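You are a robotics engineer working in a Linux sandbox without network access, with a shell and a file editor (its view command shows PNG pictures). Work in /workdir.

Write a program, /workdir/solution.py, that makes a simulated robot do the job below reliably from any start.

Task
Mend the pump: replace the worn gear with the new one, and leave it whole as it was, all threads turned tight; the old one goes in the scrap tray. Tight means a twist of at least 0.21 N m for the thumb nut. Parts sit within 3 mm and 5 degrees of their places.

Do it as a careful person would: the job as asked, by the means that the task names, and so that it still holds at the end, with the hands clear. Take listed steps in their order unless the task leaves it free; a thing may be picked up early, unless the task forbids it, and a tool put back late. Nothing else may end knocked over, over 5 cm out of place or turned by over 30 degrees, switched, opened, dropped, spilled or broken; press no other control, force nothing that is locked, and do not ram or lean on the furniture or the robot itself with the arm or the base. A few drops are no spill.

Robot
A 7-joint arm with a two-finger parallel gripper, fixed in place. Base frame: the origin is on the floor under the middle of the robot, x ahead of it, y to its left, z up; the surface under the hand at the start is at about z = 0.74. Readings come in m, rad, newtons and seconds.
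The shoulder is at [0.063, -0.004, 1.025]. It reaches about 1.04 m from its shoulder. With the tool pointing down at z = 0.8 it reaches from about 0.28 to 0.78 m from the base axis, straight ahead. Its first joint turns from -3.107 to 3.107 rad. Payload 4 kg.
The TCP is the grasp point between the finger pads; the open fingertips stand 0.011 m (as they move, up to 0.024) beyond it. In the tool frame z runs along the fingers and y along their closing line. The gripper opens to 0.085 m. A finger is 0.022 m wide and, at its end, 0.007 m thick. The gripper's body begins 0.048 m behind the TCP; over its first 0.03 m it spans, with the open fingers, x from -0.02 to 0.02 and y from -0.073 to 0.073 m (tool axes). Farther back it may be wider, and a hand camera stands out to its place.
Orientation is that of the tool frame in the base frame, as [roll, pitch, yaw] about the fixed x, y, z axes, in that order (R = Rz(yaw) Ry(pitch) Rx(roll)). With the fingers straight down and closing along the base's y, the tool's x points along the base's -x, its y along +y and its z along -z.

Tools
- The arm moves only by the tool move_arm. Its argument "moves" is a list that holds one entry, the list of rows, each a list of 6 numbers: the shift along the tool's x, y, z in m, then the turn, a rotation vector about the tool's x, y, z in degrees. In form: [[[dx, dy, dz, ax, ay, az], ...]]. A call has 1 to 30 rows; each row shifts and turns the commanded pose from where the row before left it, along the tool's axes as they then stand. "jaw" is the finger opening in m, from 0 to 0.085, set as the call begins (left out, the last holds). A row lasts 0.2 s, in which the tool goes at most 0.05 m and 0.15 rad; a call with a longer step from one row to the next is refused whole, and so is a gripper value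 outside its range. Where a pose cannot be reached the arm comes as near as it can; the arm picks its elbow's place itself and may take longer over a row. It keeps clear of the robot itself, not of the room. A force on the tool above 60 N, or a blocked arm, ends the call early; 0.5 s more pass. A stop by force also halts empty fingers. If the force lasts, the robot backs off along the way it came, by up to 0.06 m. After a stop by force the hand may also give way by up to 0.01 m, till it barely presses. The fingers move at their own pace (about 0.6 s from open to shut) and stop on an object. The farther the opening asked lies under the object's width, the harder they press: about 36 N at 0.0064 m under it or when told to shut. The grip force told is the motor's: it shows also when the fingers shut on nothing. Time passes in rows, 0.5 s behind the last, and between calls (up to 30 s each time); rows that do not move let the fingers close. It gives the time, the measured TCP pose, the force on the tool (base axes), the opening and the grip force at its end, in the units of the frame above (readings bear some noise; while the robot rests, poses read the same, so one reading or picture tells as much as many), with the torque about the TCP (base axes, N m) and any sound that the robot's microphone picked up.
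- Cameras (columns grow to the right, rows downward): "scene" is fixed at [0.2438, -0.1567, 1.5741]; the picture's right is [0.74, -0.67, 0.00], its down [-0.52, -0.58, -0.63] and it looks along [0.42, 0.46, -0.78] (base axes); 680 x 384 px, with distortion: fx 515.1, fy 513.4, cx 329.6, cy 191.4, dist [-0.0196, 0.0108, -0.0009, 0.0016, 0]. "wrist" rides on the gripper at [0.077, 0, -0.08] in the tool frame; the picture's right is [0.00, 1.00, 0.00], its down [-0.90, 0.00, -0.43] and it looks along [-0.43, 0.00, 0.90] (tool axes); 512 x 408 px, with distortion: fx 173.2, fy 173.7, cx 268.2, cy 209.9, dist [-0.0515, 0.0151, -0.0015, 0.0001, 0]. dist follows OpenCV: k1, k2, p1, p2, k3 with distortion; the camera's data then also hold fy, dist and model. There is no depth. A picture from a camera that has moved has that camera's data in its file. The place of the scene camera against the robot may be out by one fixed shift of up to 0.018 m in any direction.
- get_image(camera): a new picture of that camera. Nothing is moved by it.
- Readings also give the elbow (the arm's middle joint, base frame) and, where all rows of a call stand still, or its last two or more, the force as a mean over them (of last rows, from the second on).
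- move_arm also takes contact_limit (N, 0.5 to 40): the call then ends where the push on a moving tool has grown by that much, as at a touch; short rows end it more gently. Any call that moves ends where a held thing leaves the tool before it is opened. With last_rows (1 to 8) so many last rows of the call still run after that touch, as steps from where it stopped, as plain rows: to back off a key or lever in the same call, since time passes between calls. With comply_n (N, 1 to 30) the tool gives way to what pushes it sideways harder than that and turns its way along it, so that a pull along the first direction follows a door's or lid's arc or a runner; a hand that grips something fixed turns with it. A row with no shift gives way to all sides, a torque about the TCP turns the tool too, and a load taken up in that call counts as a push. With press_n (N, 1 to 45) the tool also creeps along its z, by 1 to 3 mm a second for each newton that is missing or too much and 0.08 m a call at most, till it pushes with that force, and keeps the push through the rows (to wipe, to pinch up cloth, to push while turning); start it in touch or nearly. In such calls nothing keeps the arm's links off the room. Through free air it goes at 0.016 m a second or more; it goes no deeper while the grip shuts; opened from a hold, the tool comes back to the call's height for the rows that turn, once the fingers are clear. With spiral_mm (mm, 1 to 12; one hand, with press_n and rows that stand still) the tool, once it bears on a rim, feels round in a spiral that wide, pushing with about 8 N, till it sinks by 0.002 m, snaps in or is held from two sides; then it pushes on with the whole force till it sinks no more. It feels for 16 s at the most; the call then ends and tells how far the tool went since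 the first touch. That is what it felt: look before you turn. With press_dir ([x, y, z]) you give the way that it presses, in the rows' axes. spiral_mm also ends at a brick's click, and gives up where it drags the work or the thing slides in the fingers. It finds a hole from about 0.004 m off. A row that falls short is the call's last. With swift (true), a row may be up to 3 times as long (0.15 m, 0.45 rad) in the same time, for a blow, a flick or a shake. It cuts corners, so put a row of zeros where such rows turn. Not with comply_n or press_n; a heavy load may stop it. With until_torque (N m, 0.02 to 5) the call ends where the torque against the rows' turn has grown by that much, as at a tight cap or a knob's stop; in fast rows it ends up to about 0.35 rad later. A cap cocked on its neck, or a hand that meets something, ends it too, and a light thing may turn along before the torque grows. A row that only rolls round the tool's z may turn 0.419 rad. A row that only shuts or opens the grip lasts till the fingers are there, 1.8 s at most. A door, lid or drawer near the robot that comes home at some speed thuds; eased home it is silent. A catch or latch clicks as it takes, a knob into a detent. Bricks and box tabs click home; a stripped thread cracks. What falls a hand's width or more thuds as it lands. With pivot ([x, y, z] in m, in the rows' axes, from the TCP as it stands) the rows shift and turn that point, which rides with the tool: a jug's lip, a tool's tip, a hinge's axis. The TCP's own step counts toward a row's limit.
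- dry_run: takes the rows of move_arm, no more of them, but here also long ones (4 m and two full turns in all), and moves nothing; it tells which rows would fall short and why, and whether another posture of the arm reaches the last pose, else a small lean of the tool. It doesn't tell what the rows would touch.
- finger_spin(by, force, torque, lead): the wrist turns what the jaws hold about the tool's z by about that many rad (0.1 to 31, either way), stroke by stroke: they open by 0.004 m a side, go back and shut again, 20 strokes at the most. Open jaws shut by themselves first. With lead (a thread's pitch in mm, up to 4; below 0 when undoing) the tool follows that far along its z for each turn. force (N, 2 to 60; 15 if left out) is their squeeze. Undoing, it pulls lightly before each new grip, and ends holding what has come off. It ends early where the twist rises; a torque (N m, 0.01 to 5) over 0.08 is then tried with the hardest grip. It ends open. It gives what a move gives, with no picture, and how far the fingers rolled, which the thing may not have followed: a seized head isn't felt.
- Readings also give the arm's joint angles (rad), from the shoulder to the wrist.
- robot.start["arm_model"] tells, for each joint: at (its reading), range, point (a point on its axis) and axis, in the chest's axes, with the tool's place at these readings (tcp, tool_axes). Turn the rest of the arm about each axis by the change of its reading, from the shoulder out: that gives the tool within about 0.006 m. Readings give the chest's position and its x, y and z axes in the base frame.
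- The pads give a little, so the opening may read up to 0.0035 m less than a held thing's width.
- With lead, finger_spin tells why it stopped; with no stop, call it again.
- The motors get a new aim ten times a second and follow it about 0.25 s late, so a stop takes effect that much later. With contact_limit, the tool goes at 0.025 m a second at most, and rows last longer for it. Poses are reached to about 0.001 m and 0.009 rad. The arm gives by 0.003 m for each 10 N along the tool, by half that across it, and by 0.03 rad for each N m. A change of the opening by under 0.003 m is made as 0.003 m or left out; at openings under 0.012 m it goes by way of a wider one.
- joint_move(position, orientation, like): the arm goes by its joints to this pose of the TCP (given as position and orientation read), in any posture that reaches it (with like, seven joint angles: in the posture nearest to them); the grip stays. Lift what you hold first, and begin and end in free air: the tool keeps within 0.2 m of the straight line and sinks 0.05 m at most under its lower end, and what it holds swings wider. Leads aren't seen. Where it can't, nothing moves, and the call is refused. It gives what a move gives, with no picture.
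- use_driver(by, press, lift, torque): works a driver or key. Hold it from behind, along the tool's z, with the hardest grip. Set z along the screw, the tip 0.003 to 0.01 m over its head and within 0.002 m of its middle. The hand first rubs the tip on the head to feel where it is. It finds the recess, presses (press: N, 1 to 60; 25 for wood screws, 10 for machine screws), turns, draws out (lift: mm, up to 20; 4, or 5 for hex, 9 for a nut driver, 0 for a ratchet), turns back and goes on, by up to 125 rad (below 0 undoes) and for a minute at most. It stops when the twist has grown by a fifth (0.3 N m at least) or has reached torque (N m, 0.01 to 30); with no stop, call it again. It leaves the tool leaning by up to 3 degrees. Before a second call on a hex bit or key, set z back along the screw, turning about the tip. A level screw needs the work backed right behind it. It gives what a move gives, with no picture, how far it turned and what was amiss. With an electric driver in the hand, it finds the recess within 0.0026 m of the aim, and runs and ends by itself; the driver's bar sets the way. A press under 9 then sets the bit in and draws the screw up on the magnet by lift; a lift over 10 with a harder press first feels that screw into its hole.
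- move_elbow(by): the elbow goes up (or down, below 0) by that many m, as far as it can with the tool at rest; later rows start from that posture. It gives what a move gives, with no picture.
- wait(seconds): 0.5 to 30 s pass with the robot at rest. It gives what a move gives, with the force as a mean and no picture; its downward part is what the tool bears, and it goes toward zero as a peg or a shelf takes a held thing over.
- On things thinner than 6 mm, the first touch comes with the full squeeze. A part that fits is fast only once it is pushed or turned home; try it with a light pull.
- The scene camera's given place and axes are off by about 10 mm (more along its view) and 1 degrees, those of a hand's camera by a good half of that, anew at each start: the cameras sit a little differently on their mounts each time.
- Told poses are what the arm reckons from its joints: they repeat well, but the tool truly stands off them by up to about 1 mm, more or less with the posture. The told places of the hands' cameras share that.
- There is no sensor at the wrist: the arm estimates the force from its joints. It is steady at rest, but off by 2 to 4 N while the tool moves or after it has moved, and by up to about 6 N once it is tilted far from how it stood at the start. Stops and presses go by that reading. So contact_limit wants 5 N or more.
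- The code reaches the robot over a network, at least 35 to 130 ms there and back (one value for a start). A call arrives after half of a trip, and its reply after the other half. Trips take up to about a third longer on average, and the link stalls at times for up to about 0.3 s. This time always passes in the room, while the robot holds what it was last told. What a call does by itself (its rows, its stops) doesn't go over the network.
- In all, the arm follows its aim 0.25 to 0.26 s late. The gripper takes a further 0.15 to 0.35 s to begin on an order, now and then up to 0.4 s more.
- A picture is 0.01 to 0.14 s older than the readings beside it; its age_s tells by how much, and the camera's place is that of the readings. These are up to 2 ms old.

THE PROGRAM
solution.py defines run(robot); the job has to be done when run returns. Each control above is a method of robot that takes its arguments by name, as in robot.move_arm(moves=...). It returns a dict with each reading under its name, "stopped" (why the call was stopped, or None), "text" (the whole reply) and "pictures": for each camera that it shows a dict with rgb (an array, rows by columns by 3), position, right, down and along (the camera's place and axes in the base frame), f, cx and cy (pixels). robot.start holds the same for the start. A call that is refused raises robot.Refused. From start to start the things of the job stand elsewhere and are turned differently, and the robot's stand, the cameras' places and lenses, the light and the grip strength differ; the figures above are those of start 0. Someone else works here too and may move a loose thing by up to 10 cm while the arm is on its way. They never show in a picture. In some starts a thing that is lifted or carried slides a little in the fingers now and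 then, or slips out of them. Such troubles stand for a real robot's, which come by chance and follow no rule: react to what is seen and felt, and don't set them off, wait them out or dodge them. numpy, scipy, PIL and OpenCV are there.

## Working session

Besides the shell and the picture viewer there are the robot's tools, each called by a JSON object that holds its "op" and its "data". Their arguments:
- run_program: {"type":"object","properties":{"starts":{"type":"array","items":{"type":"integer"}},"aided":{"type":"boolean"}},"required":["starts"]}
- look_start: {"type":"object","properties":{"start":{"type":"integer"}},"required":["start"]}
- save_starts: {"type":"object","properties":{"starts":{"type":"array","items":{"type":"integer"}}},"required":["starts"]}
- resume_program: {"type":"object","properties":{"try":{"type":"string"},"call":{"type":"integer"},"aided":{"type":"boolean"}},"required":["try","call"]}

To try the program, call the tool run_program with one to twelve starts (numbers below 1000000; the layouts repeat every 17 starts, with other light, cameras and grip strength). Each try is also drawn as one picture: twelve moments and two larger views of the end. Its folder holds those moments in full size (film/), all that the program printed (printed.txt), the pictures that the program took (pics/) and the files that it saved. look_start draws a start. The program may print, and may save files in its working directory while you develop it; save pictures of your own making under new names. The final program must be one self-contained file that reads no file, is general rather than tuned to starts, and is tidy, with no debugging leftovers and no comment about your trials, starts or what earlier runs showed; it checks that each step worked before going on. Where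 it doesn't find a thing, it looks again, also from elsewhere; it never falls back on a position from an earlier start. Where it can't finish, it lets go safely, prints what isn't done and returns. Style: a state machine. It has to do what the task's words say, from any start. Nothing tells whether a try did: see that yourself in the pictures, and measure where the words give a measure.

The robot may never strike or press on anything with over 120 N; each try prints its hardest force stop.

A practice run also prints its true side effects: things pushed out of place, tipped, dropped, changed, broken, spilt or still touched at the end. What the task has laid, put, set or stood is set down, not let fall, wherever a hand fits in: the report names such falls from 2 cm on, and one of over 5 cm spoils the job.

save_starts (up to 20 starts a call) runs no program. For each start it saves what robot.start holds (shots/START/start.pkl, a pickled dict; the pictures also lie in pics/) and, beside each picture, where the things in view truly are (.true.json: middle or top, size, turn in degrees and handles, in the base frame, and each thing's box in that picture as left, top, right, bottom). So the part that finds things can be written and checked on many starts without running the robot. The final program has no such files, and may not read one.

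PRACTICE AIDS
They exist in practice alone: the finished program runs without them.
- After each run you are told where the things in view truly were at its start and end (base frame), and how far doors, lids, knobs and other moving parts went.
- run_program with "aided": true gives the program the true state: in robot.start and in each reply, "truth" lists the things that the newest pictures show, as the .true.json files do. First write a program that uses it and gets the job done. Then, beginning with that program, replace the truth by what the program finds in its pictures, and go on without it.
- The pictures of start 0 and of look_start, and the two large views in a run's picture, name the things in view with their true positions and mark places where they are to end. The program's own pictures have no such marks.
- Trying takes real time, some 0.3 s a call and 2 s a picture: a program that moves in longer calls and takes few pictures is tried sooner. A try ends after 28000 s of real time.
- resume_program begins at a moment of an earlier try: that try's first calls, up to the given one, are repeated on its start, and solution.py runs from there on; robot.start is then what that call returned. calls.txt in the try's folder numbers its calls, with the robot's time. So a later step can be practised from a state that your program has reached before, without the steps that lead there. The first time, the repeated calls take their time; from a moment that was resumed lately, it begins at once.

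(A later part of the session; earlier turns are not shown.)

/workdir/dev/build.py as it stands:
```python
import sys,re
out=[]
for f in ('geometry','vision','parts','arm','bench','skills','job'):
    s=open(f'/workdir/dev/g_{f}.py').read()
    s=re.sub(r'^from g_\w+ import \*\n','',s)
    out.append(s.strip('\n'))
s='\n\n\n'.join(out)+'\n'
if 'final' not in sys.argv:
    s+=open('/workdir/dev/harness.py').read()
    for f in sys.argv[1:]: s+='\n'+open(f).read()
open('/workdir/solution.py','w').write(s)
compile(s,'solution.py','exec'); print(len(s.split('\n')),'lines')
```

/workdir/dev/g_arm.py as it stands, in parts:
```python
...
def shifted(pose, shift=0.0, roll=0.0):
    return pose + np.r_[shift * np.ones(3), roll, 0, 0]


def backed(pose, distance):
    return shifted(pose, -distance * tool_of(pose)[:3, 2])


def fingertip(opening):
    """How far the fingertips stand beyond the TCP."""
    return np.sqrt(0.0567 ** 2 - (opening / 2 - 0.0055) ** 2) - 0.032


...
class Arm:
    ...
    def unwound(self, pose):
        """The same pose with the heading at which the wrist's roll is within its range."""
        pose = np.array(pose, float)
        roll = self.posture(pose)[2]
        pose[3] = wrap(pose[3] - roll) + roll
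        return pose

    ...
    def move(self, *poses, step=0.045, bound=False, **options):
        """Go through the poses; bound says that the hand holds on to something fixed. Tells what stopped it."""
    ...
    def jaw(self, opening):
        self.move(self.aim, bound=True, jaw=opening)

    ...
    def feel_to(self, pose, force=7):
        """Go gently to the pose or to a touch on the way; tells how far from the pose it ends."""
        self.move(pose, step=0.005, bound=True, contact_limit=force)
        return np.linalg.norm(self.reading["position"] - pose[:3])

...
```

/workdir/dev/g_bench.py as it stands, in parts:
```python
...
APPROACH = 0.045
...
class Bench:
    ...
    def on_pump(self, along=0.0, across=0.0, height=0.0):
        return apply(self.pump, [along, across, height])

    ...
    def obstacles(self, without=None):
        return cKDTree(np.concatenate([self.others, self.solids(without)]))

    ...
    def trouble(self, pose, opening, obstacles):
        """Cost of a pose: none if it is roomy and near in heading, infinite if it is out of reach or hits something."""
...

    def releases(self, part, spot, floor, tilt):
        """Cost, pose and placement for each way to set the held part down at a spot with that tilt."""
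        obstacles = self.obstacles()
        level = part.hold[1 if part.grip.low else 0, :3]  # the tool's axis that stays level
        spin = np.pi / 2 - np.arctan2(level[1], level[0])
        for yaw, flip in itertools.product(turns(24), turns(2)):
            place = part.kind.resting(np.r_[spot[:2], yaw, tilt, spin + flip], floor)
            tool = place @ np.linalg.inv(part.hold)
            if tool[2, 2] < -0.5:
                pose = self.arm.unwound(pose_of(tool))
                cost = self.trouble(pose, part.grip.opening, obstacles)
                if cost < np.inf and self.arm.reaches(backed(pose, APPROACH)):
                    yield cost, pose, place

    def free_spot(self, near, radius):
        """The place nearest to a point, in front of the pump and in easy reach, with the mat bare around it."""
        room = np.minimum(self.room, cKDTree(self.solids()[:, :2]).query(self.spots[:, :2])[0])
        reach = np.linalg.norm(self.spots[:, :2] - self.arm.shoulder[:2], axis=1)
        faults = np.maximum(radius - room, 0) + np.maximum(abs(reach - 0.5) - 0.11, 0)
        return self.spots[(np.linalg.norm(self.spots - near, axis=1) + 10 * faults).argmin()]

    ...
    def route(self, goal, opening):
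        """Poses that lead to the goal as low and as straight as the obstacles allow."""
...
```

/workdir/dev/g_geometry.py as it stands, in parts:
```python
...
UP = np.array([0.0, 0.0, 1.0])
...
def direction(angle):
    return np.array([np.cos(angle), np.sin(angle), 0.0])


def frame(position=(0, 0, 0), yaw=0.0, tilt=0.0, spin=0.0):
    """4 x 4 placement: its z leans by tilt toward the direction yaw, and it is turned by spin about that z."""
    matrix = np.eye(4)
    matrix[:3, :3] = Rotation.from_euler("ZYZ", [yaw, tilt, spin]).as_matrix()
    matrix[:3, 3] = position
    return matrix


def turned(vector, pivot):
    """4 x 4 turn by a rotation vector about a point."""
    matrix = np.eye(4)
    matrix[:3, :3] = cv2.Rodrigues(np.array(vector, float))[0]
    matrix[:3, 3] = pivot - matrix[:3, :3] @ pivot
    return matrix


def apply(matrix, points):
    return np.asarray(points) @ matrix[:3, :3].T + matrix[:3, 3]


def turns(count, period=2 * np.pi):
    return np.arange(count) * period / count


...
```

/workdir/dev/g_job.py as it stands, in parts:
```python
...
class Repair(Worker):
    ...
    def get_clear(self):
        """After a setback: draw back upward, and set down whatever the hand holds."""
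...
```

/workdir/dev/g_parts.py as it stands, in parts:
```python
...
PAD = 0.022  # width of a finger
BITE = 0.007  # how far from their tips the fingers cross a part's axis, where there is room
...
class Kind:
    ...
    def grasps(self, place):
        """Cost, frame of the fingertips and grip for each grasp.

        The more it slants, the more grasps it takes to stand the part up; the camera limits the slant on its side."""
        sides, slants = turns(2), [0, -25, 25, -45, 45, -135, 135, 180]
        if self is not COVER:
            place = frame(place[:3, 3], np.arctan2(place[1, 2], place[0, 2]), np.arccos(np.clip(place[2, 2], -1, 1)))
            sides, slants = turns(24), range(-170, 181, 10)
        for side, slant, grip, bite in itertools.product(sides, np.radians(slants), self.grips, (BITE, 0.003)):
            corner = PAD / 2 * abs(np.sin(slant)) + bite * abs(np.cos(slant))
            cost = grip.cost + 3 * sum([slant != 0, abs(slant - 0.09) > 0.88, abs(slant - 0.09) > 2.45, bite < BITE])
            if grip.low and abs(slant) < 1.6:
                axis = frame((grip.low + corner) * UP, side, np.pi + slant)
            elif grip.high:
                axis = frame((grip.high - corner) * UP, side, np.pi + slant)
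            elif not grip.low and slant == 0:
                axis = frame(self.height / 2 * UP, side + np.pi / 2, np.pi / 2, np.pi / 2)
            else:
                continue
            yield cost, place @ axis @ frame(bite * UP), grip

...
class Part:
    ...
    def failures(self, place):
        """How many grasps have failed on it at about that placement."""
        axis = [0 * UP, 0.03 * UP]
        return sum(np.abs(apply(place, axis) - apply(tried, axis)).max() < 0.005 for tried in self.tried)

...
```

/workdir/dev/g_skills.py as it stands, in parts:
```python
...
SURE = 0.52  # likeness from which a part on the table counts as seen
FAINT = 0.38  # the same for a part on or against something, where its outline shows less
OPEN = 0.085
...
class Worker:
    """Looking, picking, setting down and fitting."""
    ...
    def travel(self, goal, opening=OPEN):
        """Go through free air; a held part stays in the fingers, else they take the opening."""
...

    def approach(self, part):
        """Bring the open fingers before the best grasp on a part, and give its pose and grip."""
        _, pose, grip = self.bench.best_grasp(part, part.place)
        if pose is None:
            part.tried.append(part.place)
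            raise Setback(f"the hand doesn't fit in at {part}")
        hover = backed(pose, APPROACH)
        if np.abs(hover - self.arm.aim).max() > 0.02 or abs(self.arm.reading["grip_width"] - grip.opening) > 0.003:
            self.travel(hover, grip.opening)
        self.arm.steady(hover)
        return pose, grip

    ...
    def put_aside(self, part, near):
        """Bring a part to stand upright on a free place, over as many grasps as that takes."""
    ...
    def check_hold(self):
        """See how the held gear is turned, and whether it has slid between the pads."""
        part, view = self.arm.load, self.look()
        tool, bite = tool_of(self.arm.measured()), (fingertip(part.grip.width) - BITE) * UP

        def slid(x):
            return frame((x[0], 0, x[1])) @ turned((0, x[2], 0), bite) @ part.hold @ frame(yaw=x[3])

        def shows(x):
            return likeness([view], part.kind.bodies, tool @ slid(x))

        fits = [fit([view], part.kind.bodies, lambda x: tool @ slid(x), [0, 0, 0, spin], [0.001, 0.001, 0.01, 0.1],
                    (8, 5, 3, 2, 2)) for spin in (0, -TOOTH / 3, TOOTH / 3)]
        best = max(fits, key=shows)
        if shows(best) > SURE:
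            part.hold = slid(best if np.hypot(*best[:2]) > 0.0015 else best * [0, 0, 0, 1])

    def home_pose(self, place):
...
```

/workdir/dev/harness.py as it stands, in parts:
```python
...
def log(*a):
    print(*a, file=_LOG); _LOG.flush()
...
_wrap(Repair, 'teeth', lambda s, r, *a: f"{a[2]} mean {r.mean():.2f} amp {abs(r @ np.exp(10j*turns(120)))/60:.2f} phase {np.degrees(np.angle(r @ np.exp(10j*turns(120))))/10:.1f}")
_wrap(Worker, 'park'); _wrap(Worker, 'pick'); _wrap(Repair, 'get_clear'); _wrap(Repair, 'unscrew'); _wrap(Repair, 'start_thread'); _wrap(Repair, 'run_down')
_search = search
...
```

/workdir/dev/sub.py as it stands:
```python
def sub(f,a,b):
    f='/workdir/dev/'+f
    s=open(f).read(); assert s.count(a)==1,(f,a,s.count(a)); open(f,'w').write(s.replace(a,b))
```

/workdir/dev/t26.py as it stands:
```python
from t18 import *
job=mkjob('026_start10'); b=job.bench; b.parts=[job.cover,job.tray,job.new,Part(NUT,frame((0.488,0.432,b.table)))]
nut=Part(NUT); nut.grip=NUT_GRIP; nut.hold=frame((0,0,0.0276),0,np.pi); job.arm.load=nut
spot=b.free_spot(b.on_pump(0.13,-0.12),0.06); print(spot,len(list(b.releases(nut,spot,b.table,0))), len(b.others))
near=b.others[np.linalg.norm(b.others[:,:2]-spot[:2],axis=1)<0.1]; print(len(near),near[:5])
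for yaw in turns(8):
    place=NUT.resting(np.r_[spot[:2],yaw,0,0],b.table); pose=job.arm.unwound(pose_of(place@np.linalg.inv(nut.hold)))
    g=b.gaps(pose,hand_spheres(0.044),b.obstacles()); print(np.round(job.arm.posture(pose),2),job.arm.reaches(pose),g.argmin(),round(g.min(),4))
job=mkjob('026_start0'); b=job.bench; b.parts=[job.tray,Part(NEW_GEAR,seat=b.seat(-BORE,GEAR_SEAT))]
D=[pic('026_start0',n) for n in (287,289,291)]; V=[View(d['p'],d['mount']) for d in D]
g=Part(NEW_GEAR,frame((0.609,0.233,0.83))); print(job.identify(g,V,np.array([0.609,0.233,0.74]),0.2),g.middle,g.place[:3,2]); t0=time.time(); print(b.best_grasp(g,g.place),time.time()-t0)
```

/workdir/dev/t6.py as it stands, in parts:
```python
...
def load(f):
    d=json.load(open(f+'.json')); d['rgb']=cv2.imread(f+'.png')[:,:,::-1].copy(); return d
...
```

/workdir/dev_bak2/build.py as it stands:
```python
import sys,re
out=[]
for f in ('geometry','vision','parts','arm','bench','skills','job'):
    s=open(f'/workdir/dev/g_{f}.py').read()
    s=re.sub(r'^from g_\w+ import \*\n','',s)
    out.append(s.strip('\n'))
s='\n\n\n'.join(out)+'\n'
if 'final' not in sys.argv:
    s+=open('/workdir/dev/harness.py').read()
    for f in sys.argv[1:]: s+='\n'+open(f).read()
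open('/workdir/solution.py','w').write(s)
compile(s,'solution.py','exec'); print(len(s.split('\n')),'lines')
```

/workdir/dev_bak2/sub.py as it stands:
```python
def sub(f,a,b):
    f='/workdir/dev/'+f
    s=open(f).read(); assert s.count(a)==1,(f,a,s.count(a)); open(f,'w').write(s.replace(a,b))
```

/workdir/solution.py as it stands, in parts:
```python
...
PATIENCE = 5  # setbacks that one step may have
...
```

```bash
cd /workdir/dev; python3 - <<'E'
from sub import sub
sub('g_bench.py','abs(reach - 0.5) - 0.11','abs(reach - 0.51) - 0.1')
sub('g_bench.py','''    def releases(self, part, spot, floor, tilt):''','''    def nudges(self, part):
        """Start and end pose for each way to push a part along with the shut fingers, those toward free room first."""
        others, every = self.obstacles(part), self.obstacles()
        body, ways = apply(part.place, part.kind.solid), []
        for angle in sorted(turns(8), key=lambda a: -others.query(body + 0.02 * direction(a))[0].mean()):
            push = direction(angle)
            behind = part.middle - (((part.middle - body) @ push).max() + 0.011) * push
            heights = np.arange(body[:, 2].min() + 0.004, body[:, 2].max() - 0.003, 0.003) + fingertip(0)
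            for height, side in itertools.product(heights, (-1, 1)):
                start = self.arm.unwound(np.r_[behind[:2], height, angle + side * np.pi / 2, 0, 0])
                end = shifted(start, 0.03 * push)
                if self.trouble(start, 0, every) + self.trouble(end, 0, others) < np.inf:
                    ways.append((start, end))
                    break
        return ways

    def releases(self, part, spot, floor, tilt):''')
sub('g_skills.py','''        if pose is None:
            part.tried.append(part.place)
''','''        if pose is None:
            self.nudge(part)
''')
sub('g_skills.py','''    def approach(self, part):''','''    def nudge(self, part):
        """Push a part that lies too cramped for a grasp a little aside, another way each time."""
        ways = self.bench.nudges(part)
        part.askew = True
        part.tried.append(part.place)
        if ways:
            start, end = ways[(len(part.tried) - 1) % len(ways)]
            self.travel(backed(start, APPROACH), 0.001)
            if self.arm.feel_to(start) < 0.004:
                self.arm.feel_to(end, 10)

    def approach(self, part):''')
E
cat >> t26.py <<'E'
b.parts.append(g); t0=time.time()
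for s,e in b.nudges(g): print(s,e[:3]-s[:3])
print(time.time()-t0)
E
python3 t26.py | tail -9; sed -i "s/_wrap(Worker, 'park'); /_wrap(Worker, 'park'); _wrap(Worker, 'nudge'); /" harness.py; python3 build.py m_drop.py
```

```text
0.5807212591171265 [0.6148 0.2305 0.7879] [ 0.7329 -0.6554  0.1826]
(inf, None, None) 0.5298588275909424
[ 0.5785  0.2305  0.8131 -1.5708  0.      0.    ] [0.03 0.   0.  ]
[0.6482 0.2305 0.7981 1.5708 0.     0.    ] [-0.03  0.    0.  ]
[0.6408 0.2045 0.8131 0.7854 0.     0.    ] [-0.0212  0.0212  0.    ]
[ 0.589   0.2563  0.8131 -2.3562  0.      0.    ] [ 0.0212 -0.0212  0.    ]
[0.6362 0.2518 0.8131 2.3562 0.     0.    ] [-0.0212 -0.0212  0.    ]
[ 0.593   0.2086  0.8131 -0.7854  0.      0.    ] [0.0212 0.0212 0.    ]
0.1549522876739502
1490 lines
```

```bash
cd /workdir/dev; python3 - <<'E'
from sub import sub
sub('g_bench.py','''                if self.trouble(start, 0, every) + self.trouble(end, 0, others) < np.inf:''','''                costs = [self.trouble(pose, 0, others) for pose in np.linspace(start, end, 5)]
                if self.trouble(start, 0, every) + sum(costs) < np.inf:''')
E
cat > m_stress.py <<'E'
import random
_rng = None; _armed = None
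_travel0 = Worker.travel
def _travel(self, goal, opening=OPEN):
    global _armed
    arm, bench = self.arm, self.bench
    if arm.load is not None and arm.load is _armed:
        way = [arm.aim, *bench.route(goal, arm.load.grip.width)]
        pts = [(i, p) for i, (a, b) in enumerate(zip(way, way[1:])) for p in np.linspace(a, b, int(np.linalg.norm((b - a)[:2]) / 0.002) + 1)]
        def near(p):
            u, v, _ = apply(np.linalg.inv(bench.pump), p[:3]); return abs(u) < 0.1 and abs(v) < 0.055 and p[2] > bench.table + 0.1
        pts = [q for q in pts if near(q[1])]
        if pts:
            i, p = _rng.choice(pts); _armed = None
            arm.move(*way[1:i + 1], p)
            log('## FORCED DROP', arm.load.kind.name, apply(np.linalg.inv(bench.pump), p[:3]))
            arm.jaw(arm.load.grip.width + 0.012); arm.jaw(0)
    return _travel0(self, goal, opening)
Worker.travel = _travel
def drive(job, step, part=None):
    global _armed
    _armed = part
    for k in range(PATIENCE + 1):
        try:
            step(); log('## OK after', k); return
        except Setback as e:
            print(getattr(step, '__name__', ''), e); job.get_clear()
    log('## FAILED'); raise RuntimeError('gave up')
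def MODE(job):
    global _rng
    _rng = random.Random(int(job.robot.start['pictures']['scene']['rgb'].astype(int).sum()))
    drive(job, job.find_pump); drive(job, job.survey)
    for n in job.nuts: drive(job, job.remove_nuts, n)
    drive(job, job.remove_cover, job.cover)
    drive(job, job.find_worn_gear); drive(job, job.scrap_worn_gear, job.worn)
    def take_out(): job.put_aside(job.new, job.bench.on_pump(0.05, -0.12))
    drive(job, job.fit_new_gear, job.new); drive(job, take_out, job.new); drive(job, job.fit_new_gear, job.new)
    drive(job, job.fit_cover, job.cover); drive(job, job.remove_cover, job.cover); drive(job, job.fit_cover, job.cover)
E
python3 build.py m_stress.py
cat > /workdir/tools/ev.sh <<'E'
#!/bin/bash
for r in /workdir/runs/$1_*; do echo "== $(basename $r)"; grep -nE "^(##|!!|Trace|> nudge)" $r/log.txt | sed -e 's/ (real.*//' -e 's/!! SETBACK the //' -e 's/## FORCED //' -e 's/ out of the fingers//' -e 's/  */ /g' | grep -v "OK after 0" | cut -c1-70 | tr '\n' ';'; echo; done
E
chmod +x /workdir/tools/ev.sh
```

```text
1493 lines
```

{"op": "run_program", "data": {"starts": [1,4,7,12], "aided": true}}

```text
start 1: the program ran to its end; ended at 1418 s after 843 calls; force stops 0; side effects: mp worn was dropped, not set down; picture: runs/027_start1/film.png
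truly, at the start (base frame, m): new gear middle [0.48, -0.002, 0.765], turned 180.0 degrees; pump gasket middle [0.61, 0.2, 0.791], turned -90.0 degrees; pump cover middle [0.61, 0.2, 0.797], turned -90.0 degrees; thumb nut middle [0.61, 0.254, 0.817], turned -90.0 degrees; thumb nut middle [0.61, 0.146, 0.817], turned -90.0 degrees; scrap tray top [0.7, -0.04, 0.744], turned -90.0 degrees; scrap tray middle [0.7, -0.04, 0.752], turned -90.0 degrees
truly, at the end (base frame, m): steel gear middle [0.61, 0.217, 0.779], turned -90.0 degrees; pump gasket middle [0.61, 0.2, 0.791], turned -90.0 degrees; pump cover middle [0.458, 0.199, 0.751], turned -105.0 degrees; thumb nut middle [0.473, 0.329, 0.749], turned -90.0 degrees; thumb nut middle [0.494, 0.075, 0.749], turned 48.0 degrees; worn gear middle [1.012, -0.021, 0.759], turned -16.0 degrees; scrap tray top [0.7, -0.04, 0.744], turned -90.0 degrees
f the thumb nut slipped out of the fingers
f the thumb nut slipped out of the fingers
f the cover slipped out of the fingers
f the worn gear slipped out of the fingers
f the worn gear slipped out of the fingers
f the worn gear isn't to be seen
f the worn gear isn't to be seen
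f the worn gear isn't to be seen
f the worn gear isn't to be seen
f the worn gear isn't to be seen
f the worn gear isn't to be seen
f the worn gear isn't to be seen
Traceback (most recent call last):
  File "solution.py", line 1449, in run
    MODE(JOB)
    ~~~~^^^^^
  File "solution.py", line 1489, in MODE
    drive(job, job.find_worn_gear); drive(job, job.scrap_worn_gear, job.worn)
                                    ~~~~~^^^^^^^^^^^^^^^^^^^^^^^^^^^^^^^^^^^^
  File "solution.py", line 1482, in drive
    log('## FAILED'); raise RuntimeError('gave up')
                      ^^^^^^^^^^^^^^^^^^^^^^^^^^^^^
RuntimeError: gave up

start 4: the program ran to its end; ended at 1048 s after 640 calls; force stops 0; side effects: mp nut on the floor; picture: runs/027_start4/film.png
truly, at the start (base frame, m): new gear middle [0.735, 0.334, 0.765], turned -143.0 degrees; pump gasket middle [0.66, 0.3, 0.791], turned -90.0 degrees; pump cover middle [0.66, 0.3, 0.797], turned -90.0 degrees; thumb nut middle [0.66, 0.354, 0.817], turned -90.0 degrees; thumb nut middle [0.66, 0.246, 0.817], turned -90.0 degrees; scrap tray top [0.717, 0.09, 0.744], turned -83.0 degrees; scrap tray middle [0.717, 0.09, 0.752], turned -83.0 degrees
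truly, at the end (base frame, m): new gear middle [0.735, 0.334, 0.765], turned -143.0 degrees; pump gasket middle [0.66, 0.3, 0.791], turned -90.0 degrees; pump cover middle [0.66, 0.3, 0.797], turned -90.0 degrees; thumb nut middle [0.66, 0.246, 0.817], turned -90.0 degrees; scrap tray top [0.717, 0.09, 0.744], turned -83.0 degrees; scrap tray middle [0.717, 0.09, 0.752], turned -83.0 degrees
f the thumb nut slipped out of the fingers
f the thumb nut isn't to be seen
f the hand doesn't fit in at the thumb nut
f the thumb nut isn't to be seen
f the thumb nut isn't to be seen
f the thumb nut isn't to be seen
f the thumb nut isn't to be seen
f the thumb nut isn't to be seen
f the thumb nut isn't to be seen
Traceback (most recent call last):
  File "solution.py", line 1449, in run
    MODE(JOB)
    ~~~~^^^^^
  File "solution.py", line 1487, in MODE
    for n in job.nuts: drive(job, job.remove_nuts, n)
                       ~~~~~^^^^^^^^^^^^^^^^^^^^^^^^^
  File "solution.py", line 1482, in drive
    log('## FAILED'); raise RuntimeError('gave up')
                      ^^^^^^^^^^^^^^^^^^^^^^^^^^^^^
RuntimeError: gave up

start 7: the program ran to its end; ended at 1315 s after 721 calls; force stops 0; side effects: none; picture: runs/027_start7/film.png
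truly, at the start (base frame, m): new gear middle [0.733, 0.184, 0.765], turned 123.0 degrees; pump gasket middle [0.66, 0.3, 0.791], turned -90.0 degrees; pump cover middle [0.66, 0.3, 0.797], turned -90.0 degrees; thumb nut middle [0.66, 0.354, 0.817], turned -90.0 degrees; thumb nut middle [0.66, 0.246, 0.817], turned -90.0 degrees; scrap tray top [0.533, 0.237, 0.744], turned -151.0 degrees; scrap tray middle [0.533, 0.237, 0.752], turned -151.0 degrees
truly, at the end (base frame, m): pump gasket middle [0.661, 0.3, 0.791], turned -90.0 degrees; pump cover middle [0.66, 0.3, 0.797], turned -90.0 degrees; thumb nut middle [0.511, 0.409, 0.749], turned -176.0 degrees; thumb nut middle [0.548, 0.125, 0.749], turned 106.0 degrees; worn gear middle [0.523, 0.228, 0.769], turned -66.0 degrees; scrap tray top [0.52, 0.225, 0.744], turned -149.0 degrees; scrap tray middle [0.52, 0.225, 0.752], turned -149.0 degrees; leaflet middle [0.849, 0.466, 0.873], turned -76.0 degrees
f the thumb nut slipped out of the fingers
f the thumb nut slipped out of the fingers
f the cover slipped out of the fingers
f the worn gear slipped out of the fingers
f the new gear slipped out of the fingers
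take_out the new gear slipped out of the fingers
f the new gear slipped out of the fingers
f the cover slipped out of the fingers
f the cover slipped out of the fingers
f the hand doesn't fit in at the cover
f the hand doesn't fit in at the cover
f the hand doesn't fit in at the cover
f the hand doesn't fit in at the cover
f the hand doesn't fit in at the cover
f the hand doesn't fit in at the cover
f the cover slipped out of the fingers

start 12: the program ran to its end; ended at 1161 s after 719 calls; force stops 0; side effects: mp nut on the floor; picture: runs/027_start12/film.png
truly, at the start (base frame, m): new gear middle [0.2, -0.469, 0.765], turned 53.0 degrees; pump gasket middle [0.35, -0.61, 0.791], turned 180.0 degrees; pump cover middle [0.35, -0.61, 0.797], turned 180.0 degrees; thumb nut middle [0.404, -0.61, 0.817], turned -180.0 degrees; thumb nut middle [0.296, -0.61, 0.817], turned -180.0 degrees; scrap tray top [0.182, -0.681, 0.744], turned 16.0 degrees
truly, at the end (base frame, m): new gear middle [0.2, -0.469, 0.765], turned 53.0 degrees
f the thumb nut slipped out of the fingers
f the thumb nut isn't to be seen
f the thumb nut isn't to be seen
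f the thumb nut isn't to be seen
f the thumb nut isn't to be seen
f the thumb nut isn't to be seen
f the thumb nut isn't to be seen
f the thumb nut isn't to be seen
f the thumb nut isn't to be seen
Traceback (most recent call last):
  File "solution.py", line 1449, in run
    MODE(JOB)
    ~~~~^^^^^
  File "solution.py", line 1487, in MODE
    for n in job.nuts: drive(job, job.remove_nuts, n)
                       ~~~~~^^^^^^^^^^^^^^^^^^^^^^^^^
  File "solution.py", line 1482, in drive
    log('## FAILED'); raise RuntimeError('gave up')
                      ^^^^^^^^^^^^^^^^^^^^^^^^^^^^^
RuntimeError: gave up
```

```bash
/workdir/tools/ev.sh 027
```

```text
== 027_start1
114:DROP thumb nut [-0.067 -0.0203 0.1294];117:thumb nut slipped;283:## OK after 1;349:DROP thumb nut [ 0.0813 -0.0453 0.1259];352:thumb nut slipped;402:## OK after 1;413:DROP cover [ 0.0002 -0.048 0.135 ];416:cover slipped;486:## OK after 1;501:worn gear slipped;537:DROP worn gear [0.0773 0.0161 0.16 ];540:worn gear slipped;645:worn gear isn't to be seen;749:worn gear isn't to be seen;853:worn gear isn't to be seen;957:worn gear isn't to be seen;1061:worn gear isn't to be seen;1165:worn gear isn't to be seen;1269:worn gear isn't to be seen;1273:## FAILED;1274:Traceback (most recent call last):;
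== 027_start12
114:DROP thumb nut [-0.0724 -0.0503 0.1266];117:thumb nut slipped;235:thumb nut isn't to be seen;348:thumb nut isn't to be seen;484:thumb nut isn't to be seen;597:thumb nut isn't to be seen;724:thumb nut isn't to be seen;837:thumb nut isn't to be seen;964:thumb nut isn't to be seen;1086:thumb nut isn't to be seen;1090:## FAILED;1091:Traceback (most recent call last):;
== 027_start4
119:DROP thumb nut [-0.0724 -0.0531 0.1261];122:thumb nut slipped;245:thumb nut isn't to be seen;292:> nudge thumb nut;293:hand doesn't fit in at the thumb nut;402:thumb nut isn't to be seen;506:thumb nut isn't to be seen;619:thumb nut isn't to be seen;746:thumb nut isn't to be seen;850:thumb nut isn't to be seen;963:thumb nut isn't to be seen;967:## FAILED;968:Traceback (most recent call last):;
== 027_start7
110:DROP thumb nut [-0.0691 -0.0437 0.127 ];113:thumb nut slipped;189:## OK after 1;257:DROP thumb nut [0.0537 0.0001 0.1323];260:thumb nut slipped;298:## OK after 1;310:DROP cover [-0.0036 -0.0218 0.135 ];313:cover slipped;385:## OK after 1;405:DROP worn gear [0.0165 0. 0.1512];408:worn gear slipped;460:## OK after 1;488:DROP new gear [0.0232 0.0049 0.16 ];491:new gear slipped;570:## OK after 1;584:DROP new gear [ 0.0088 -0.0229 0.1459];587:new gear slipped;625:## OK after 1;652:DROP new gear [ 0.0076 -0.0266 0.1466];655:new gear slipped;739:## OK after 1;762:DROP cover [-0.0077 -0.0436 0.135 ];765:cover slipped;870:## OK after 1;881:DROP cover [-0.0059 -0.0357 0.135 ];884:cover slipped;901:> nudge cover;905:hand doesn't fit in at the cover;921:> nudge cover;924:hand doesn't fit in at the cover;944:> nudge cover;948:hand doesn't fit in at the cover;963:> nudge cover;967:hand doesn't fit in at the cover;982:> nudge cover;986:hand doesn't fit in at the cover;1002:> nudge cover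;1006:hand doesn't fit in at the cover;1039:## OK after 7;1063:DROP cover [-0.004 -0.0276 0.135 ];1066:cover slipped;1174:## OK after 1;
```

```bash
cd /workdir/runs; grep -n "held thing left" */log.txt | sed -e 's/ o=\[[^]]*\]//' -e 's/q7=.*w=/w=/' | cut -c1-170; echo; sed -n 492,545p 027_start1/log.txt | grep -E "T worn|^< |^> |search|!!|##|jaw': 0\}" | cut -c1-200; echo; sed -n 881,1040p 027_start7/log.txt | grep -E "T pump cover|T scrap|^< |!!|##|contact_limit': 10" | cut -c1-200
```

```text
020_start0/log.txt:281:  [209] move11  t=404.2 p=[0.4774 0.3249 0.8545] w=0.0 stopped in row 6: the held thing left the tool; the commanded pose is now the measured one
020_start12/log.txt:257:  [198] move8  t=403.1 p=[ 0.3515 -0.4732  0.8738] w=0.0 stopped in row 4: the held thing left the tool; the commanded pose is now the measured on
020_start2/log.txt:193:  [157] move8  t=331.6 p=[0.6774 0.04   0.8911] w=0.0 stopped in row 7: the held thing left the tool; the commanded pose is now the measured one
022_start1/log.txt:235:  [191] move7 {'contact_limit': 15} t=369.2 p=[ 0.481  -0.0024  0.8295] w=0.0 stopped in row 7: the held thing left the tool; the commanded pose is
022_start22/log.txt:180:  [152] move10 {'contact_limit': 15} t=319.8 p=[0.6085 0.2999 0.8559] w=0.0031 stopped in row 10: the held thing left the tool; the commanded pose
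026_start2/log.txt:246:  [183] move16 {'contact_limit': 15} t=373.3 p=[0.6088 0.2332 0.8597] w=0.0 stopped in row 10: the held thing left the tool; the commanded pose is 
027_start1/log.txt:500:  [342] move16 {'contact_limit': 15} t=604.6 p=[0.6098 0.1839 0.8715] w=0.0 stopped in row 13: the held thing left the tool; the commanded pose is 

< teeth brown mean 0.65 amp 0.37 phase 17.8
## OK after 0
> scrap_worn_gear (real 812)
> pick worn gear (real 812)
  [341] move1 {'jaw': 0} t=601.7 p=[0.6099 0.1835 0.8119] o=[-3.14, 0.002, -2.093] q7=-1.99 q3=0.7 F=[0.5, 1.4, 2.9] Mz=0.21 w=0.012 
> lift worn gear (real 816)
!! SETBACK the worn gear slipped out of the fingers
> get_clear (real 819)
> scrap_worn_gear (real 820)
        T worn gear [0.608, 0.181, 0.794] y-63.0 t16
  search scrap tray 3 0.83 [ 0.6999 -0.0402  0.7518] t0 y90.1 | 0.83 [ 0.7    -0.0402  0.7518] t0 y90.1 | 0.83 [ 0.6999 -0.0402  0.7518] t0 y90.1
< identify 0.8642157602310181 [ 0.6999 -0.0402  0.7518] t0 askew False
> pick worn gear (real 829)
  search worn gear 3 0.27 [0.599  0.1769 0.7566] t119 y-13.9 | 0.27 [0.5989 0.1772 0.7565] t119 y26.6 | 0.26 [0.6038 0.1793 0.7569] t120 y51.8
  search worn gear 3 0.56 [0.6083 0.1808 0.7922] t14 y-98.8 | 0.56 [0.6083 0.1808 0.7923] t14 y-135.7 | 0.42 [0.6143 0.1858 0.783 ] t131 y-179.0
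< identify 0.5205139207839966 [0.6083 0.1808 0.7922] t14 askew True
  search worn gear 4 0.20 [0.6033 0.1944 0.7565] t90 y177.8 | 0.20 [0.6076 0.1933 0.7633] t31 y32.7 | 0.19 [0.6024 0.1946 0.7565] t119 y-92.3
  search worn gear 4 0.53 [0.6085 0.1809 0.7926] t15 y-98.9 | 0.53 [0.6085 0.1809 0.7925] t15 y-135.9 | 0.53 [0.6084 0.1809 0.7926] t15 y7.3
< identify 0.49284723281860354 [0.6085 0.1809 0.7926] t15 askew True
  [361] move1 {'jaw': 0} t=639.2 p=[0.603  0.1738 0.8252] o=[-2.95, 0.196, -1.426] q7=-1.08 q3=0.4 F=[0.2, 2.4, 2.0] Mz=0.13 w=0.012 
> lift worn gear (real 858)
< lift [ 0.0004 -0.      0.0588] tilt 179.6 yaw 17.0 Grip(width=0.012, opening=0.03, low=0.0345, high=None, cost=0)
## FORCED DROP worn gear [0.0773 0.0161 0.16  ]
  [365] move1 {'jaw': 0} t=646.5 p=[0.6264 0.1219 0.8996] o=[-3.001, 0.15, -1.466] q7=-1.19 q3=0.6 F=[-0.8, 1.4, 0.0] Mz=0.06 w=0.0 
!! SETBACK the worn gear slipped out of the fingers
> get_clear (real 865)
> scrap_worn_gear (real 866)

## FORCED DROP cover [-0.0059 -0.0357  0.135 ]
!! SETBACK the cover slipped out of the fingers
        T pump cover [0.588, 0.324, 0.776] y-98.0 t27 
< identify 0.6422748851776123 [0.588  0.3219 0.7683] t18 askew True
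  [566] move6 {'contact_limit': 10} t=1037.7 p=[0.6156 0.295  0.8133] o=[3.14, 0.0, 0.791] q7=0.33 q3=0.0 F=[1.5, -0.9, -0.7] Mz=-0.12 w=0.0 
!! SETBACK the hand doesn't fit in at the cover
        T pump cover [0.577, 0.333, 0.767] y-95.0 t17
< identify 0.7575371479988098 [0.5765 0.3326 0.7654] t17 askew True
!! SETBACK the hand doesn't fit in at the cover
< identify 0.664992651939392 [0.5759 0.3321 0.7608] t14 askew True
< identify 0.605432357788086 [0.5768 0.3323 0.7649] t15 askew True
  [589] move7 {'contact_limit': 10} t=1084.1 p=[0.5763 0.2819 0.7904] o=[-3.141, 0.003, -0.004] q7=-0.36 q3=0.2 F=[-0.2, -2.0, 0.0] Mz=0.0 w=0.0 
!! SETBACK the hand doesn't fit in at the cover
        T pump cover [0.582, 0.37, 0.751] y-94.0 t0
< identify 0.8618676948547364 [0.5815 0.3704 0.7508] t0 askew True
  [600] move7 {'contact_limit': 10} t=1105.5 p=[0.5448 0.3699 0.7682] o=[3.135, 0.0, -1.569] q7=-1.89 q3=0.5 F=[-1.6, -1.3, 0.0] Mz=-0.19 w=0.0 stopped in row 4: the force on the tool changed by as mu
!! SETBACK the hand doesn't fit in at the cover
        T pump cover [0.586, 0.372, 0.751] y-92.0 t0
< identify 0.7229332661628723 [0.5858 0.3723 0.7508] t0 askew True
  [611] move6 {'contact_limit': 10} t=1128.7 p=[0.5453 0.4123 0.7695] o=[-3.136, 0.0, 0.79] q7=0.18 q3=0.2 F=[-2.4, -1.0, -1.7] Mz=-0.17 w=0.0 stopped in row 6: the force on the tool changed by as muc
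!! SETBACK the hand doesn't fit in at the cover
        T pump cover [0.585, 0.372, 0.751] y-93.0 t0
< identify 0.6357322716712952 [0.5844 0.3715 0.7508] t0 askew True
  [622] move6 {'contact_limit': 10} t=1153.0 p=[0.616  0.4036 0.777 ] o=[-3.138, 0.002, 2.358] q7=1.70 q3=-0.1 F=[-0.1, 0.5, -0.7] Mz=-0.07 w=0.0 
!! SETBACK the hand doesn't fit in at the cover
        T pump cover [0.573, 0.366, 0.751] y-84.0 t0 
        T scrap tray [0.524, 0.228, 0.752] y-150.0 t0
< identify 0.8955704259872437 [0.5733 0.3658 0.7508] t0 askew True
< identify 0.9015080618858338 [0.5733 0.366  0.7508] t0 askew True
< lift [0.0001 0.     0.0307] tilt 179.7 yaw -180.0 Grip(width=0.056, opening=0.078, low=0.006, high=0.017, cost=0)
## OK after 7
```

```bash
cd /workdir/dev; python3 - <<'E'
from sub import sub
sub('g_parts.py','''        for side, slant, grip, bite in itertools.product(sides, np.radians(slants), self.grips, (BITE, 0.003)):
            corner = PAD / 2 * abs(np.sin(slant)) + bite * abs(np.cos(slant))
            cost = grip.cost + 3 * sum([slant != 0, abs(slant - 0.09) > 0.88, abs(slant - 0.09) > 2.45, bite < BITE])
''','''        depths = [(BITE, 0, 0), (0.003, 0, 2), (BITE, 0.007, 2), (0.003, 0.007, 4)]  # bite, shift toward the end, cost
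        for side, slant, grip, (bite, shift, cost) in itertools.product(sides, np.radians(slants), self.grips, depths):
            corner = PAD / 2 * abs(np.sin(slant)) + bite * abs(np.cos(slant)) + shift
            cost += grip.cost + 3 * sum([slant != 0, abs(slant - 0.09) > 0.88, abs(slant - 0.09) > 2.45])
''')
sub('g_skills.py','''        ways = self.bench.nudges(part)
        part.askew = True
        part.tried.append(part.place)
        if ways:
            start, end = ways[(len(part.tried) - 1) % len(ways)]
''','''        ways, tries = self.bench.nudges(part), part.failures(part.place)
        part.askew = True
        part.tried.append(part.place)
        if ways:
            start, end = ways[tries % len(ways)]
''')
E
cd ../runs; for r in 023_* 026_* 027_start7; do echo "$r: $(grep -E '^< (insert|touch)|^> (fit_|tight|run_down)' $r/log.txt | sed -e 's/ (real.*//' -e 's/< insert /i/' -e 's/< touch /t/' -e 's/ mm//' -e 's/> //' -e 's/ thumb nut//' | tr '\n' ' ')"; done; grep -h -A1 "inhand" 023_*/log.txt 026_*/log.txt 027_start7/log.txt | grep inhand | awk 'NR%3==1'
```

```text
023_start17: t-0.4 t0.0 t-0.1 fit_new_gear i-0.2 t-0.1 fit_cover i-0.1 t-0.2 fit_nuts i7.0 run_down t6.6 fit_nuts i6.8 run_down t6.5 tighten_nuts t-0.4 tighten_nuts t-0.2 
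023_start36: t0.2 t-0.1 t0.1 
023_start37: t-0.8 t0.2 t0.2 
023_start47: t-1.0 t-0.1 t-0.1 fit_new_gear i0.1 t-0.1 fit_cover i-0.2 t0.0 fit_nuts i7.4 run_down t6.5 fit_nuts i6.1 run_down t6.7 tighten_nuts t0.0 tighten_nuts t-0.1 
026_start0: t-0.5 t-0.1 t-0.3 fit_new_gear fit_new_gear fit_new_gear fit_new_gear fit_new_gear fit_new_gear 
026_start10: t-0.7 t0.1 t0.1 t7.8 fit_new_gear fit_new_gear i-0.0 t0.2 fit_cover i0.1 t0.0 fit_nuts fit_nuts i6.9 run_down t6.4 t0.7 fit_nuts i7.0 run_down t6.3 t0.7 tighten_nuts t-0.5 tighten_nuts t-0.1 
026_start14: t0.4 t0.2 t7.5 t-0.1 fit_new_gear fit_new_gear i0.8 t0.1 fit_cover i0.2 t-0.1 fit_nuts fit_nuts fit_nuts fit_nuts fit_nuts fit_nuts 
026_start2: t-1.1 t-0.3 t0.0 
027_start7: t-0.2 t0.1 t-0.2 t7.4 t-0.3 fit_new_gear fit_new_gear i0.0 t-0.1 t9.0 fit_new_gear fit_new_gear i0.1 t0.1 fit_cover fit_cover i-0.1 t0.2 fit_cover fit_cover i0.5 t-0.2 
  inhand [-1.2425 -0.328  -3.5744 -6.431 ] 0.59 0.65
  inhand [ -0.2982  -0.2974  -0.8454 -47.7945] 0.39 0.41
  inhand [-1.1269 -0.3309 -3.1897 16.9451] 0.56 0.61
  inhand [ 0.1108  0.2791  0.0469 46.2433] 0.44 0.47
  inhand [-0.4297  0.0879 -1.3865 -5.7863] 0.39 0.42
  inhand [0.7194 0.6904 0.9618 5.273 ] 0.37 0.43
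```

```bash
cd /workdir/dev; python3 - <<'E'
from sub import sub
sub('g_skills.py','''        if shows(best) > SURE:
            part.hold = slid(best if np.hypot(*best[:2]) > 0.0015 else best * [0, 0, 0, 1])
''','''        if shows(best) > max(FAINT, shows(np.zeros(4)) + 0.08):
            part.hold = slid(best)
''')
E
cat > m_slide.py <<'E'
import random
_rng = None; _armed = None
_present0 = Worker.present
def _present(self, place):
    global _armed
    part = self.arm.load
    if part is _armed:
        _armed = None
        x = [_rng.uniform(-0.005, 0.005), _rng.uniform(-0.004, 0), np.radians(_rng.uniform(-7, 7))]
        log('## SLIDE', part.kind.name, np.round([x[0]*1000, x[1]*1000, np.degrees(x[2])], 1))
        part.hold = frame((x[0], 0, x[1])) @ turned((0, x[2], 0), (fingertip(part.grip.width) - BITE) * UP) @ part.hold
    return _present0(self, place)
Worker.present = _present
def drive(job, step, part=None):
    global _armed
    _armed = part
    for k in range(PATIENCE + 1):
        try:
            step(); log('## OK after', k); return
        except Setback as e:
            print(e); job.get_clear()
    log('## FAILED'); raise RuntimeError('gave up')
def MODE(job):
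    global _rng
    _rng = random.Random(int(job.robot.start['pictures']['scene']['rgb'].astype(int).sum()))
    for step in (job.find_pump, job.survey, job.remove_nuts, job.remove_nuts, job.remove_cover, job.find_worn_gear, job.scrap_worn_gear): drive(job, step)
    def take_out(): job.put_aside(job.new, job.bench.on_pump(0.05, -0.12))
    drive(job, job.fit_new_gear, job.new); drive(job, take_out); drive(job, job.fit_new_gear, job.new)
    drive(job, job.fit_cover, job.cover); drive(job, job.remove_cover); drive(job, job.fit_cover, job.cover)
    for n in job.nuts: drive(job, job.fit_nuts, n)
    drive(job, job.tighten_nuts); drive(job, job.tighten_nuts); drive(job, job.check)
E
python3 build.py m_slide.py
```

```text
1487 lines
```

{"op": "run_program", "data": {"starts": [6,9,11,15], "aided": true}}

```text
start 6: the program ran to its end; ended at 1353 s after 639 calls; force stops 0; side effects: none; picture: runs/028_start6/film.png
truly, at the start (base frame, m): new gear middle [0.579, 0.245, 0.765], turned -39.0 degrees; pump gasket middle [0.66, 0.25, 0.791], turned -90.0 degrees; pump cover middle [0.66, 0.25, 0.797], turned -90.0 degrees; thumb nut middle [0.66, 0.304, 0.817], turned -90.0 degrees; thumb nut middle [0.66, 0.196, 0.817], turned -90.0 degrees; scrap tray top [0.724, 0.06, 0.744], turned 176.0 degrees; scrap tray middle [0.724, 0.06, 0.752], turned 176.0 degrees
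truly, at the end (base frame, m): pump gasket middle [0.661, 0.25, 0.791], turned -90.0 degrees; pump cover middle [0.66, 0.25, 0.797], turned -90.0 degrees; thumb nut middle [0.66, 0.304, 0.817], turned 73.0 degrees; thumb nut middle [0.66, 0.196, 0.817], turned 168.0 degrees; worn gear middle [0.724, 0.06, 0.769], turned -72.0 degrees; scrap tray top [0.724, 0.06, 0.744], turned 176.0 degrees; scrap tray middle [0.724, 0.06, 0.752], turned 176.0 degrees; leaflet middle [0.892, 0.363, 0.873], turned -101.0 degrees
the cover slipped out of the fingers
the cover slipped out of the fingers
the hand doesn't fit in at the cover
the cover slipped out of the fingers
the fingers didn't get hold of the thumb nut
the thumb nut doesn't run down its thread

start 9: the program ran to its end; ended at 1191 s after 535 calls; force stops 0; side effects: none; picture: runs/028_start9/film.png
truly, at the start (base frame, m): new gear middle [0.703, 0.26, 0.765], turned 124.0 degrees; pump gasket middle [0.61, 0.3, 0.791], turned -90.0 degrees; pump cover middle [0.61, 0.3, 0.797], turned -90.0 degrees; thumb nut middle [0.61, 0.354, 0.817], turned -90.0 degrees; thumb nut middle [0.61, 0.246, 0.817], turned -90.0 degrees; scrap tray top [0.7, 0.06, 0.744], turned -90.0 degrees
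truly, at the end (base frame, m): pump gasket middle [0.61, 0.301, 0.791], turned -90.0 degrees; pump cover middle [0.609, 0.3, 0.797], turned -90.0 degrees; thumb nut middle [0.61, 0.354, 0.817], turned 82.0 degrees; thumb nut middle [0.61, 0.246, 0.817], turned 161.0 degrees; worn gear middle [0.7, 0.06, 0.769], turned -72.0 degrees; scrap tray top [0.7, 0.06, 0.744], turned -90.0 degrees; scrap tray middle [0.7, 0.06, 0.752], turned -90.0 degrees; leaflet middle [0.867, 0.416, 0.873], turned -85.0 degrees
the new gear doesn't go in
the new gear slipped out of the fingers

start 11: the program ran to its end; ended at 1233 s after 534 calls; force stops 0; side effects: none; picture: runs/028_start11/film.png
truly, at the start (base frame, m): new gear middle [0.603, 0.218, 0.765], turned 126.0 degrees; pump gasket middle [0.61, 0.35, 0.791], turned -90.0 degrees; pump cover middle [0.61, 0.35, 0.797], turned -90.0 degrees; thumb nut middle [0.61, 0.404, 0.817], turned -90.0 degrees; thumb nut middle [0.61, 0.296, 0.817], turned -90.0 degrees; scrap tray top [0.484, 0.166, 0.744], turned 96.0 degrees
truly, at the end (base frame, m): pump gasket middle [0.61, 0.35, 0.791], turned -90.0 degrees; pump cover middle [0.609, 0.35, 0.797], turned -90.0 degrees; thumb nut middle [0.61, 0.404, 0.817], turned 88.0 degrees; thumb nut middle [0.61, 0.296, 0.817], turned -3.0 degrees; worn gear middle [0.482, 0.168, 0.769], turned -72.0 degrees; scrap tray top [0.484, 0.166, 0.744], turned 96.0 degrees; scrap tray middle [0.484, 0.166, 0.752], turned 96.0 degrees; leaflet middle [0.819, 0.414, 0.873], turned -84.0 degrees
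the thumb nut doesn't run down its thread

start 15: the program ran to its end; ended at 1135 s after 501 calls; force stops 0; side effects: none; picture: runs/028_start15/film.png
truly, at the start (base frame, m): new gear middle [0.538, 0.189, 0.765], turned -22.0 degrees; pump gasket middle [0.61, 0.2, 0.791], turned -90.0 degrees; pump cover middle [0.61, 0.2, 0.797], turned -90.0 degrees; thumb nut middle [0.61, 0.254, 0.817], turned -90.0 degrees; thumb nut middle [0.61, 0.146, 0.817], turned -90.0 degrees; scrap tray top [0.681, 0.039, 0.744], turned 67.0 degrees
truly, at the end (base frame, m): pump gasket middle [0.61, 0.2, 0.791], turned -90.0 degrees; pump cover middle [0.61, 0.201, 0.797], turned -90.0 degrees; thumb nut middle [0.61, 0.254, 0.817], turned 70.0 degrees; thumb nut middle [0.61, 0.146, 0.817], turned -76.0 degrees; worn gear middle [0.682, 0.04, 0.769], turned -72.0 degrees; scrap tray top [0.681, 0.039, 0.744], turned 67.0 degrees; scrap tray middle [0.681, 0.039, 0.752], turned 67.0 degrees; leaflet middle [0.877, 0.227, 0.873], turned -95.0 degrees
the new gear doesn't go in
```

```bash
cd /workdir/runs; for r in 028_*; do echo "$r: $(sed -n '/> fit_new_gear/,$p' $r/log.txt | grep -E '^< (insert|touch|check_hold)|^## SL|^!!|^Trace' | sed -e 's/ (real.*//' -e 's/< insert /i/' -e 's/< touch /t/' -e 's/ mm//' -e 's/## SLIDE/\n /' -e 's/< check_hold/hold/' -e 's/ yaw.*//' -e 's/  */ /g'| tr '\n' ' ')"; done
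```

```text
028_start11:   new gear [-0.9 -2.2 5.8] hold [ 0.0017 -0. 0.0573] tilt 174.2 i3.6 t-0.3   new gear [-0.6 -3.9 -2.3] hold [0.0002 0. 0.0562] tilt 178.2 i3.3 t-0.1   cover [ 2.4 -3.3 -5.9] i3.7 t0.1   cover [ 0.2 -0.9 -6.9] i0.8 t0.1   thumb nut [ 4.3 -3.9 3.4] i8.3 t6.4 t0.7   thumb nut [-2.4 -0.1 -1.2] i7.4 t6.4 t5.9 t4.1 t4.0 !! SETBACK the thumb nut doesn't run down its thread i6.8 t6.3 t0.6 t-0.6 t-0.2 
028_start15:   new gear [-4.4 -1.4 3. ] hold [ 0.0002 -0. 0.0577] tilt 176.3 i1.0 t0.0   new gear [-3.7 -0.5 4. ] hold [-0.0007 0. 0.0588] tilt 176.0 i19.8 i19.6 i15.9 !! SETBACK the new gear doesn't go in hold [-0.0002 0. 0.0593] tilt 180.0 i0.2 t0.1   cover [ 4.1 -3. 5.8] i2.6 t0.3   cover [ 3.1 -0.1 -3.4] i-0.0 t0.2   thumb nut [ 0.3 -0.5 -5. ] i7.0 t6.8 t0.5   thumb nut [-0.3 -3.5 -1.4] i10.4 t6.7 t0.9 t0.0 t0.1 
028_start6:   new gear [ 4.3 -3. -2.8] hold [0.0007 0. 0.0561] tilt 177.0 i3.0 t-0.1   new gear [-1.8 -1.4 -0.2] hold [-0.0003 -0. 0.0582] tilt 179.9 i1.1 t-0.0 !! SETBACK the cover slipped out of the fingers   cover [-1.6 -0.2 -5.3] i0.5 t-0.0   cover [ 2. -2.7 -5.5] !! SETBACK the cover slipped out of the fingers !! SETBACK the hand doesn't fit in at the cover !! SETBACK the cover slipped out of the fingers i0.3 t-0.0 !! SETBACK the fingers didn't get hold of the thumb nut   thumb nut [-3. -1. -5.1] i8.0 t7.1 t0.4   thumb nut [ 4.2 -3.6 4. ] i10.2 t6.9 t5.1 t4.4 t4.5 !! SETBACK the thumb nut doesn't run down its thread i7.0 t6.7 t2.0 t0.3 t0.1 
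028_start9:   new gear [-4.8 -3.4 -6.4] hold [-0.0095 -0. 0.0551] tilt 173.5 i2.4 t0.1   new gear [-4.2 -1.6 -3.5] hold [-0.0065 -0. 0.058 ] tilt 176.7 i11.4 i20.1 i21.7 !! SETBACK the new gear doesn't go in !! SETBACK the new gear slipped out of the fingers hold [-0.0008 -0. 0.059 ] tilt 179.9 i1.2 t0.3   cover [-1.4 -1.8 2.3] i0.9 t0.1   cover [ 1.2 -2.1 -3.5] i2.1 t0.2   thumb nut [-0.8 -0.9 -5.6] i7.9 t6.4 t1.0   thumb nut [-3.9 -1.3 -3. ] i8.2 t7.0 t0.5 t0.0 t0.1 
```

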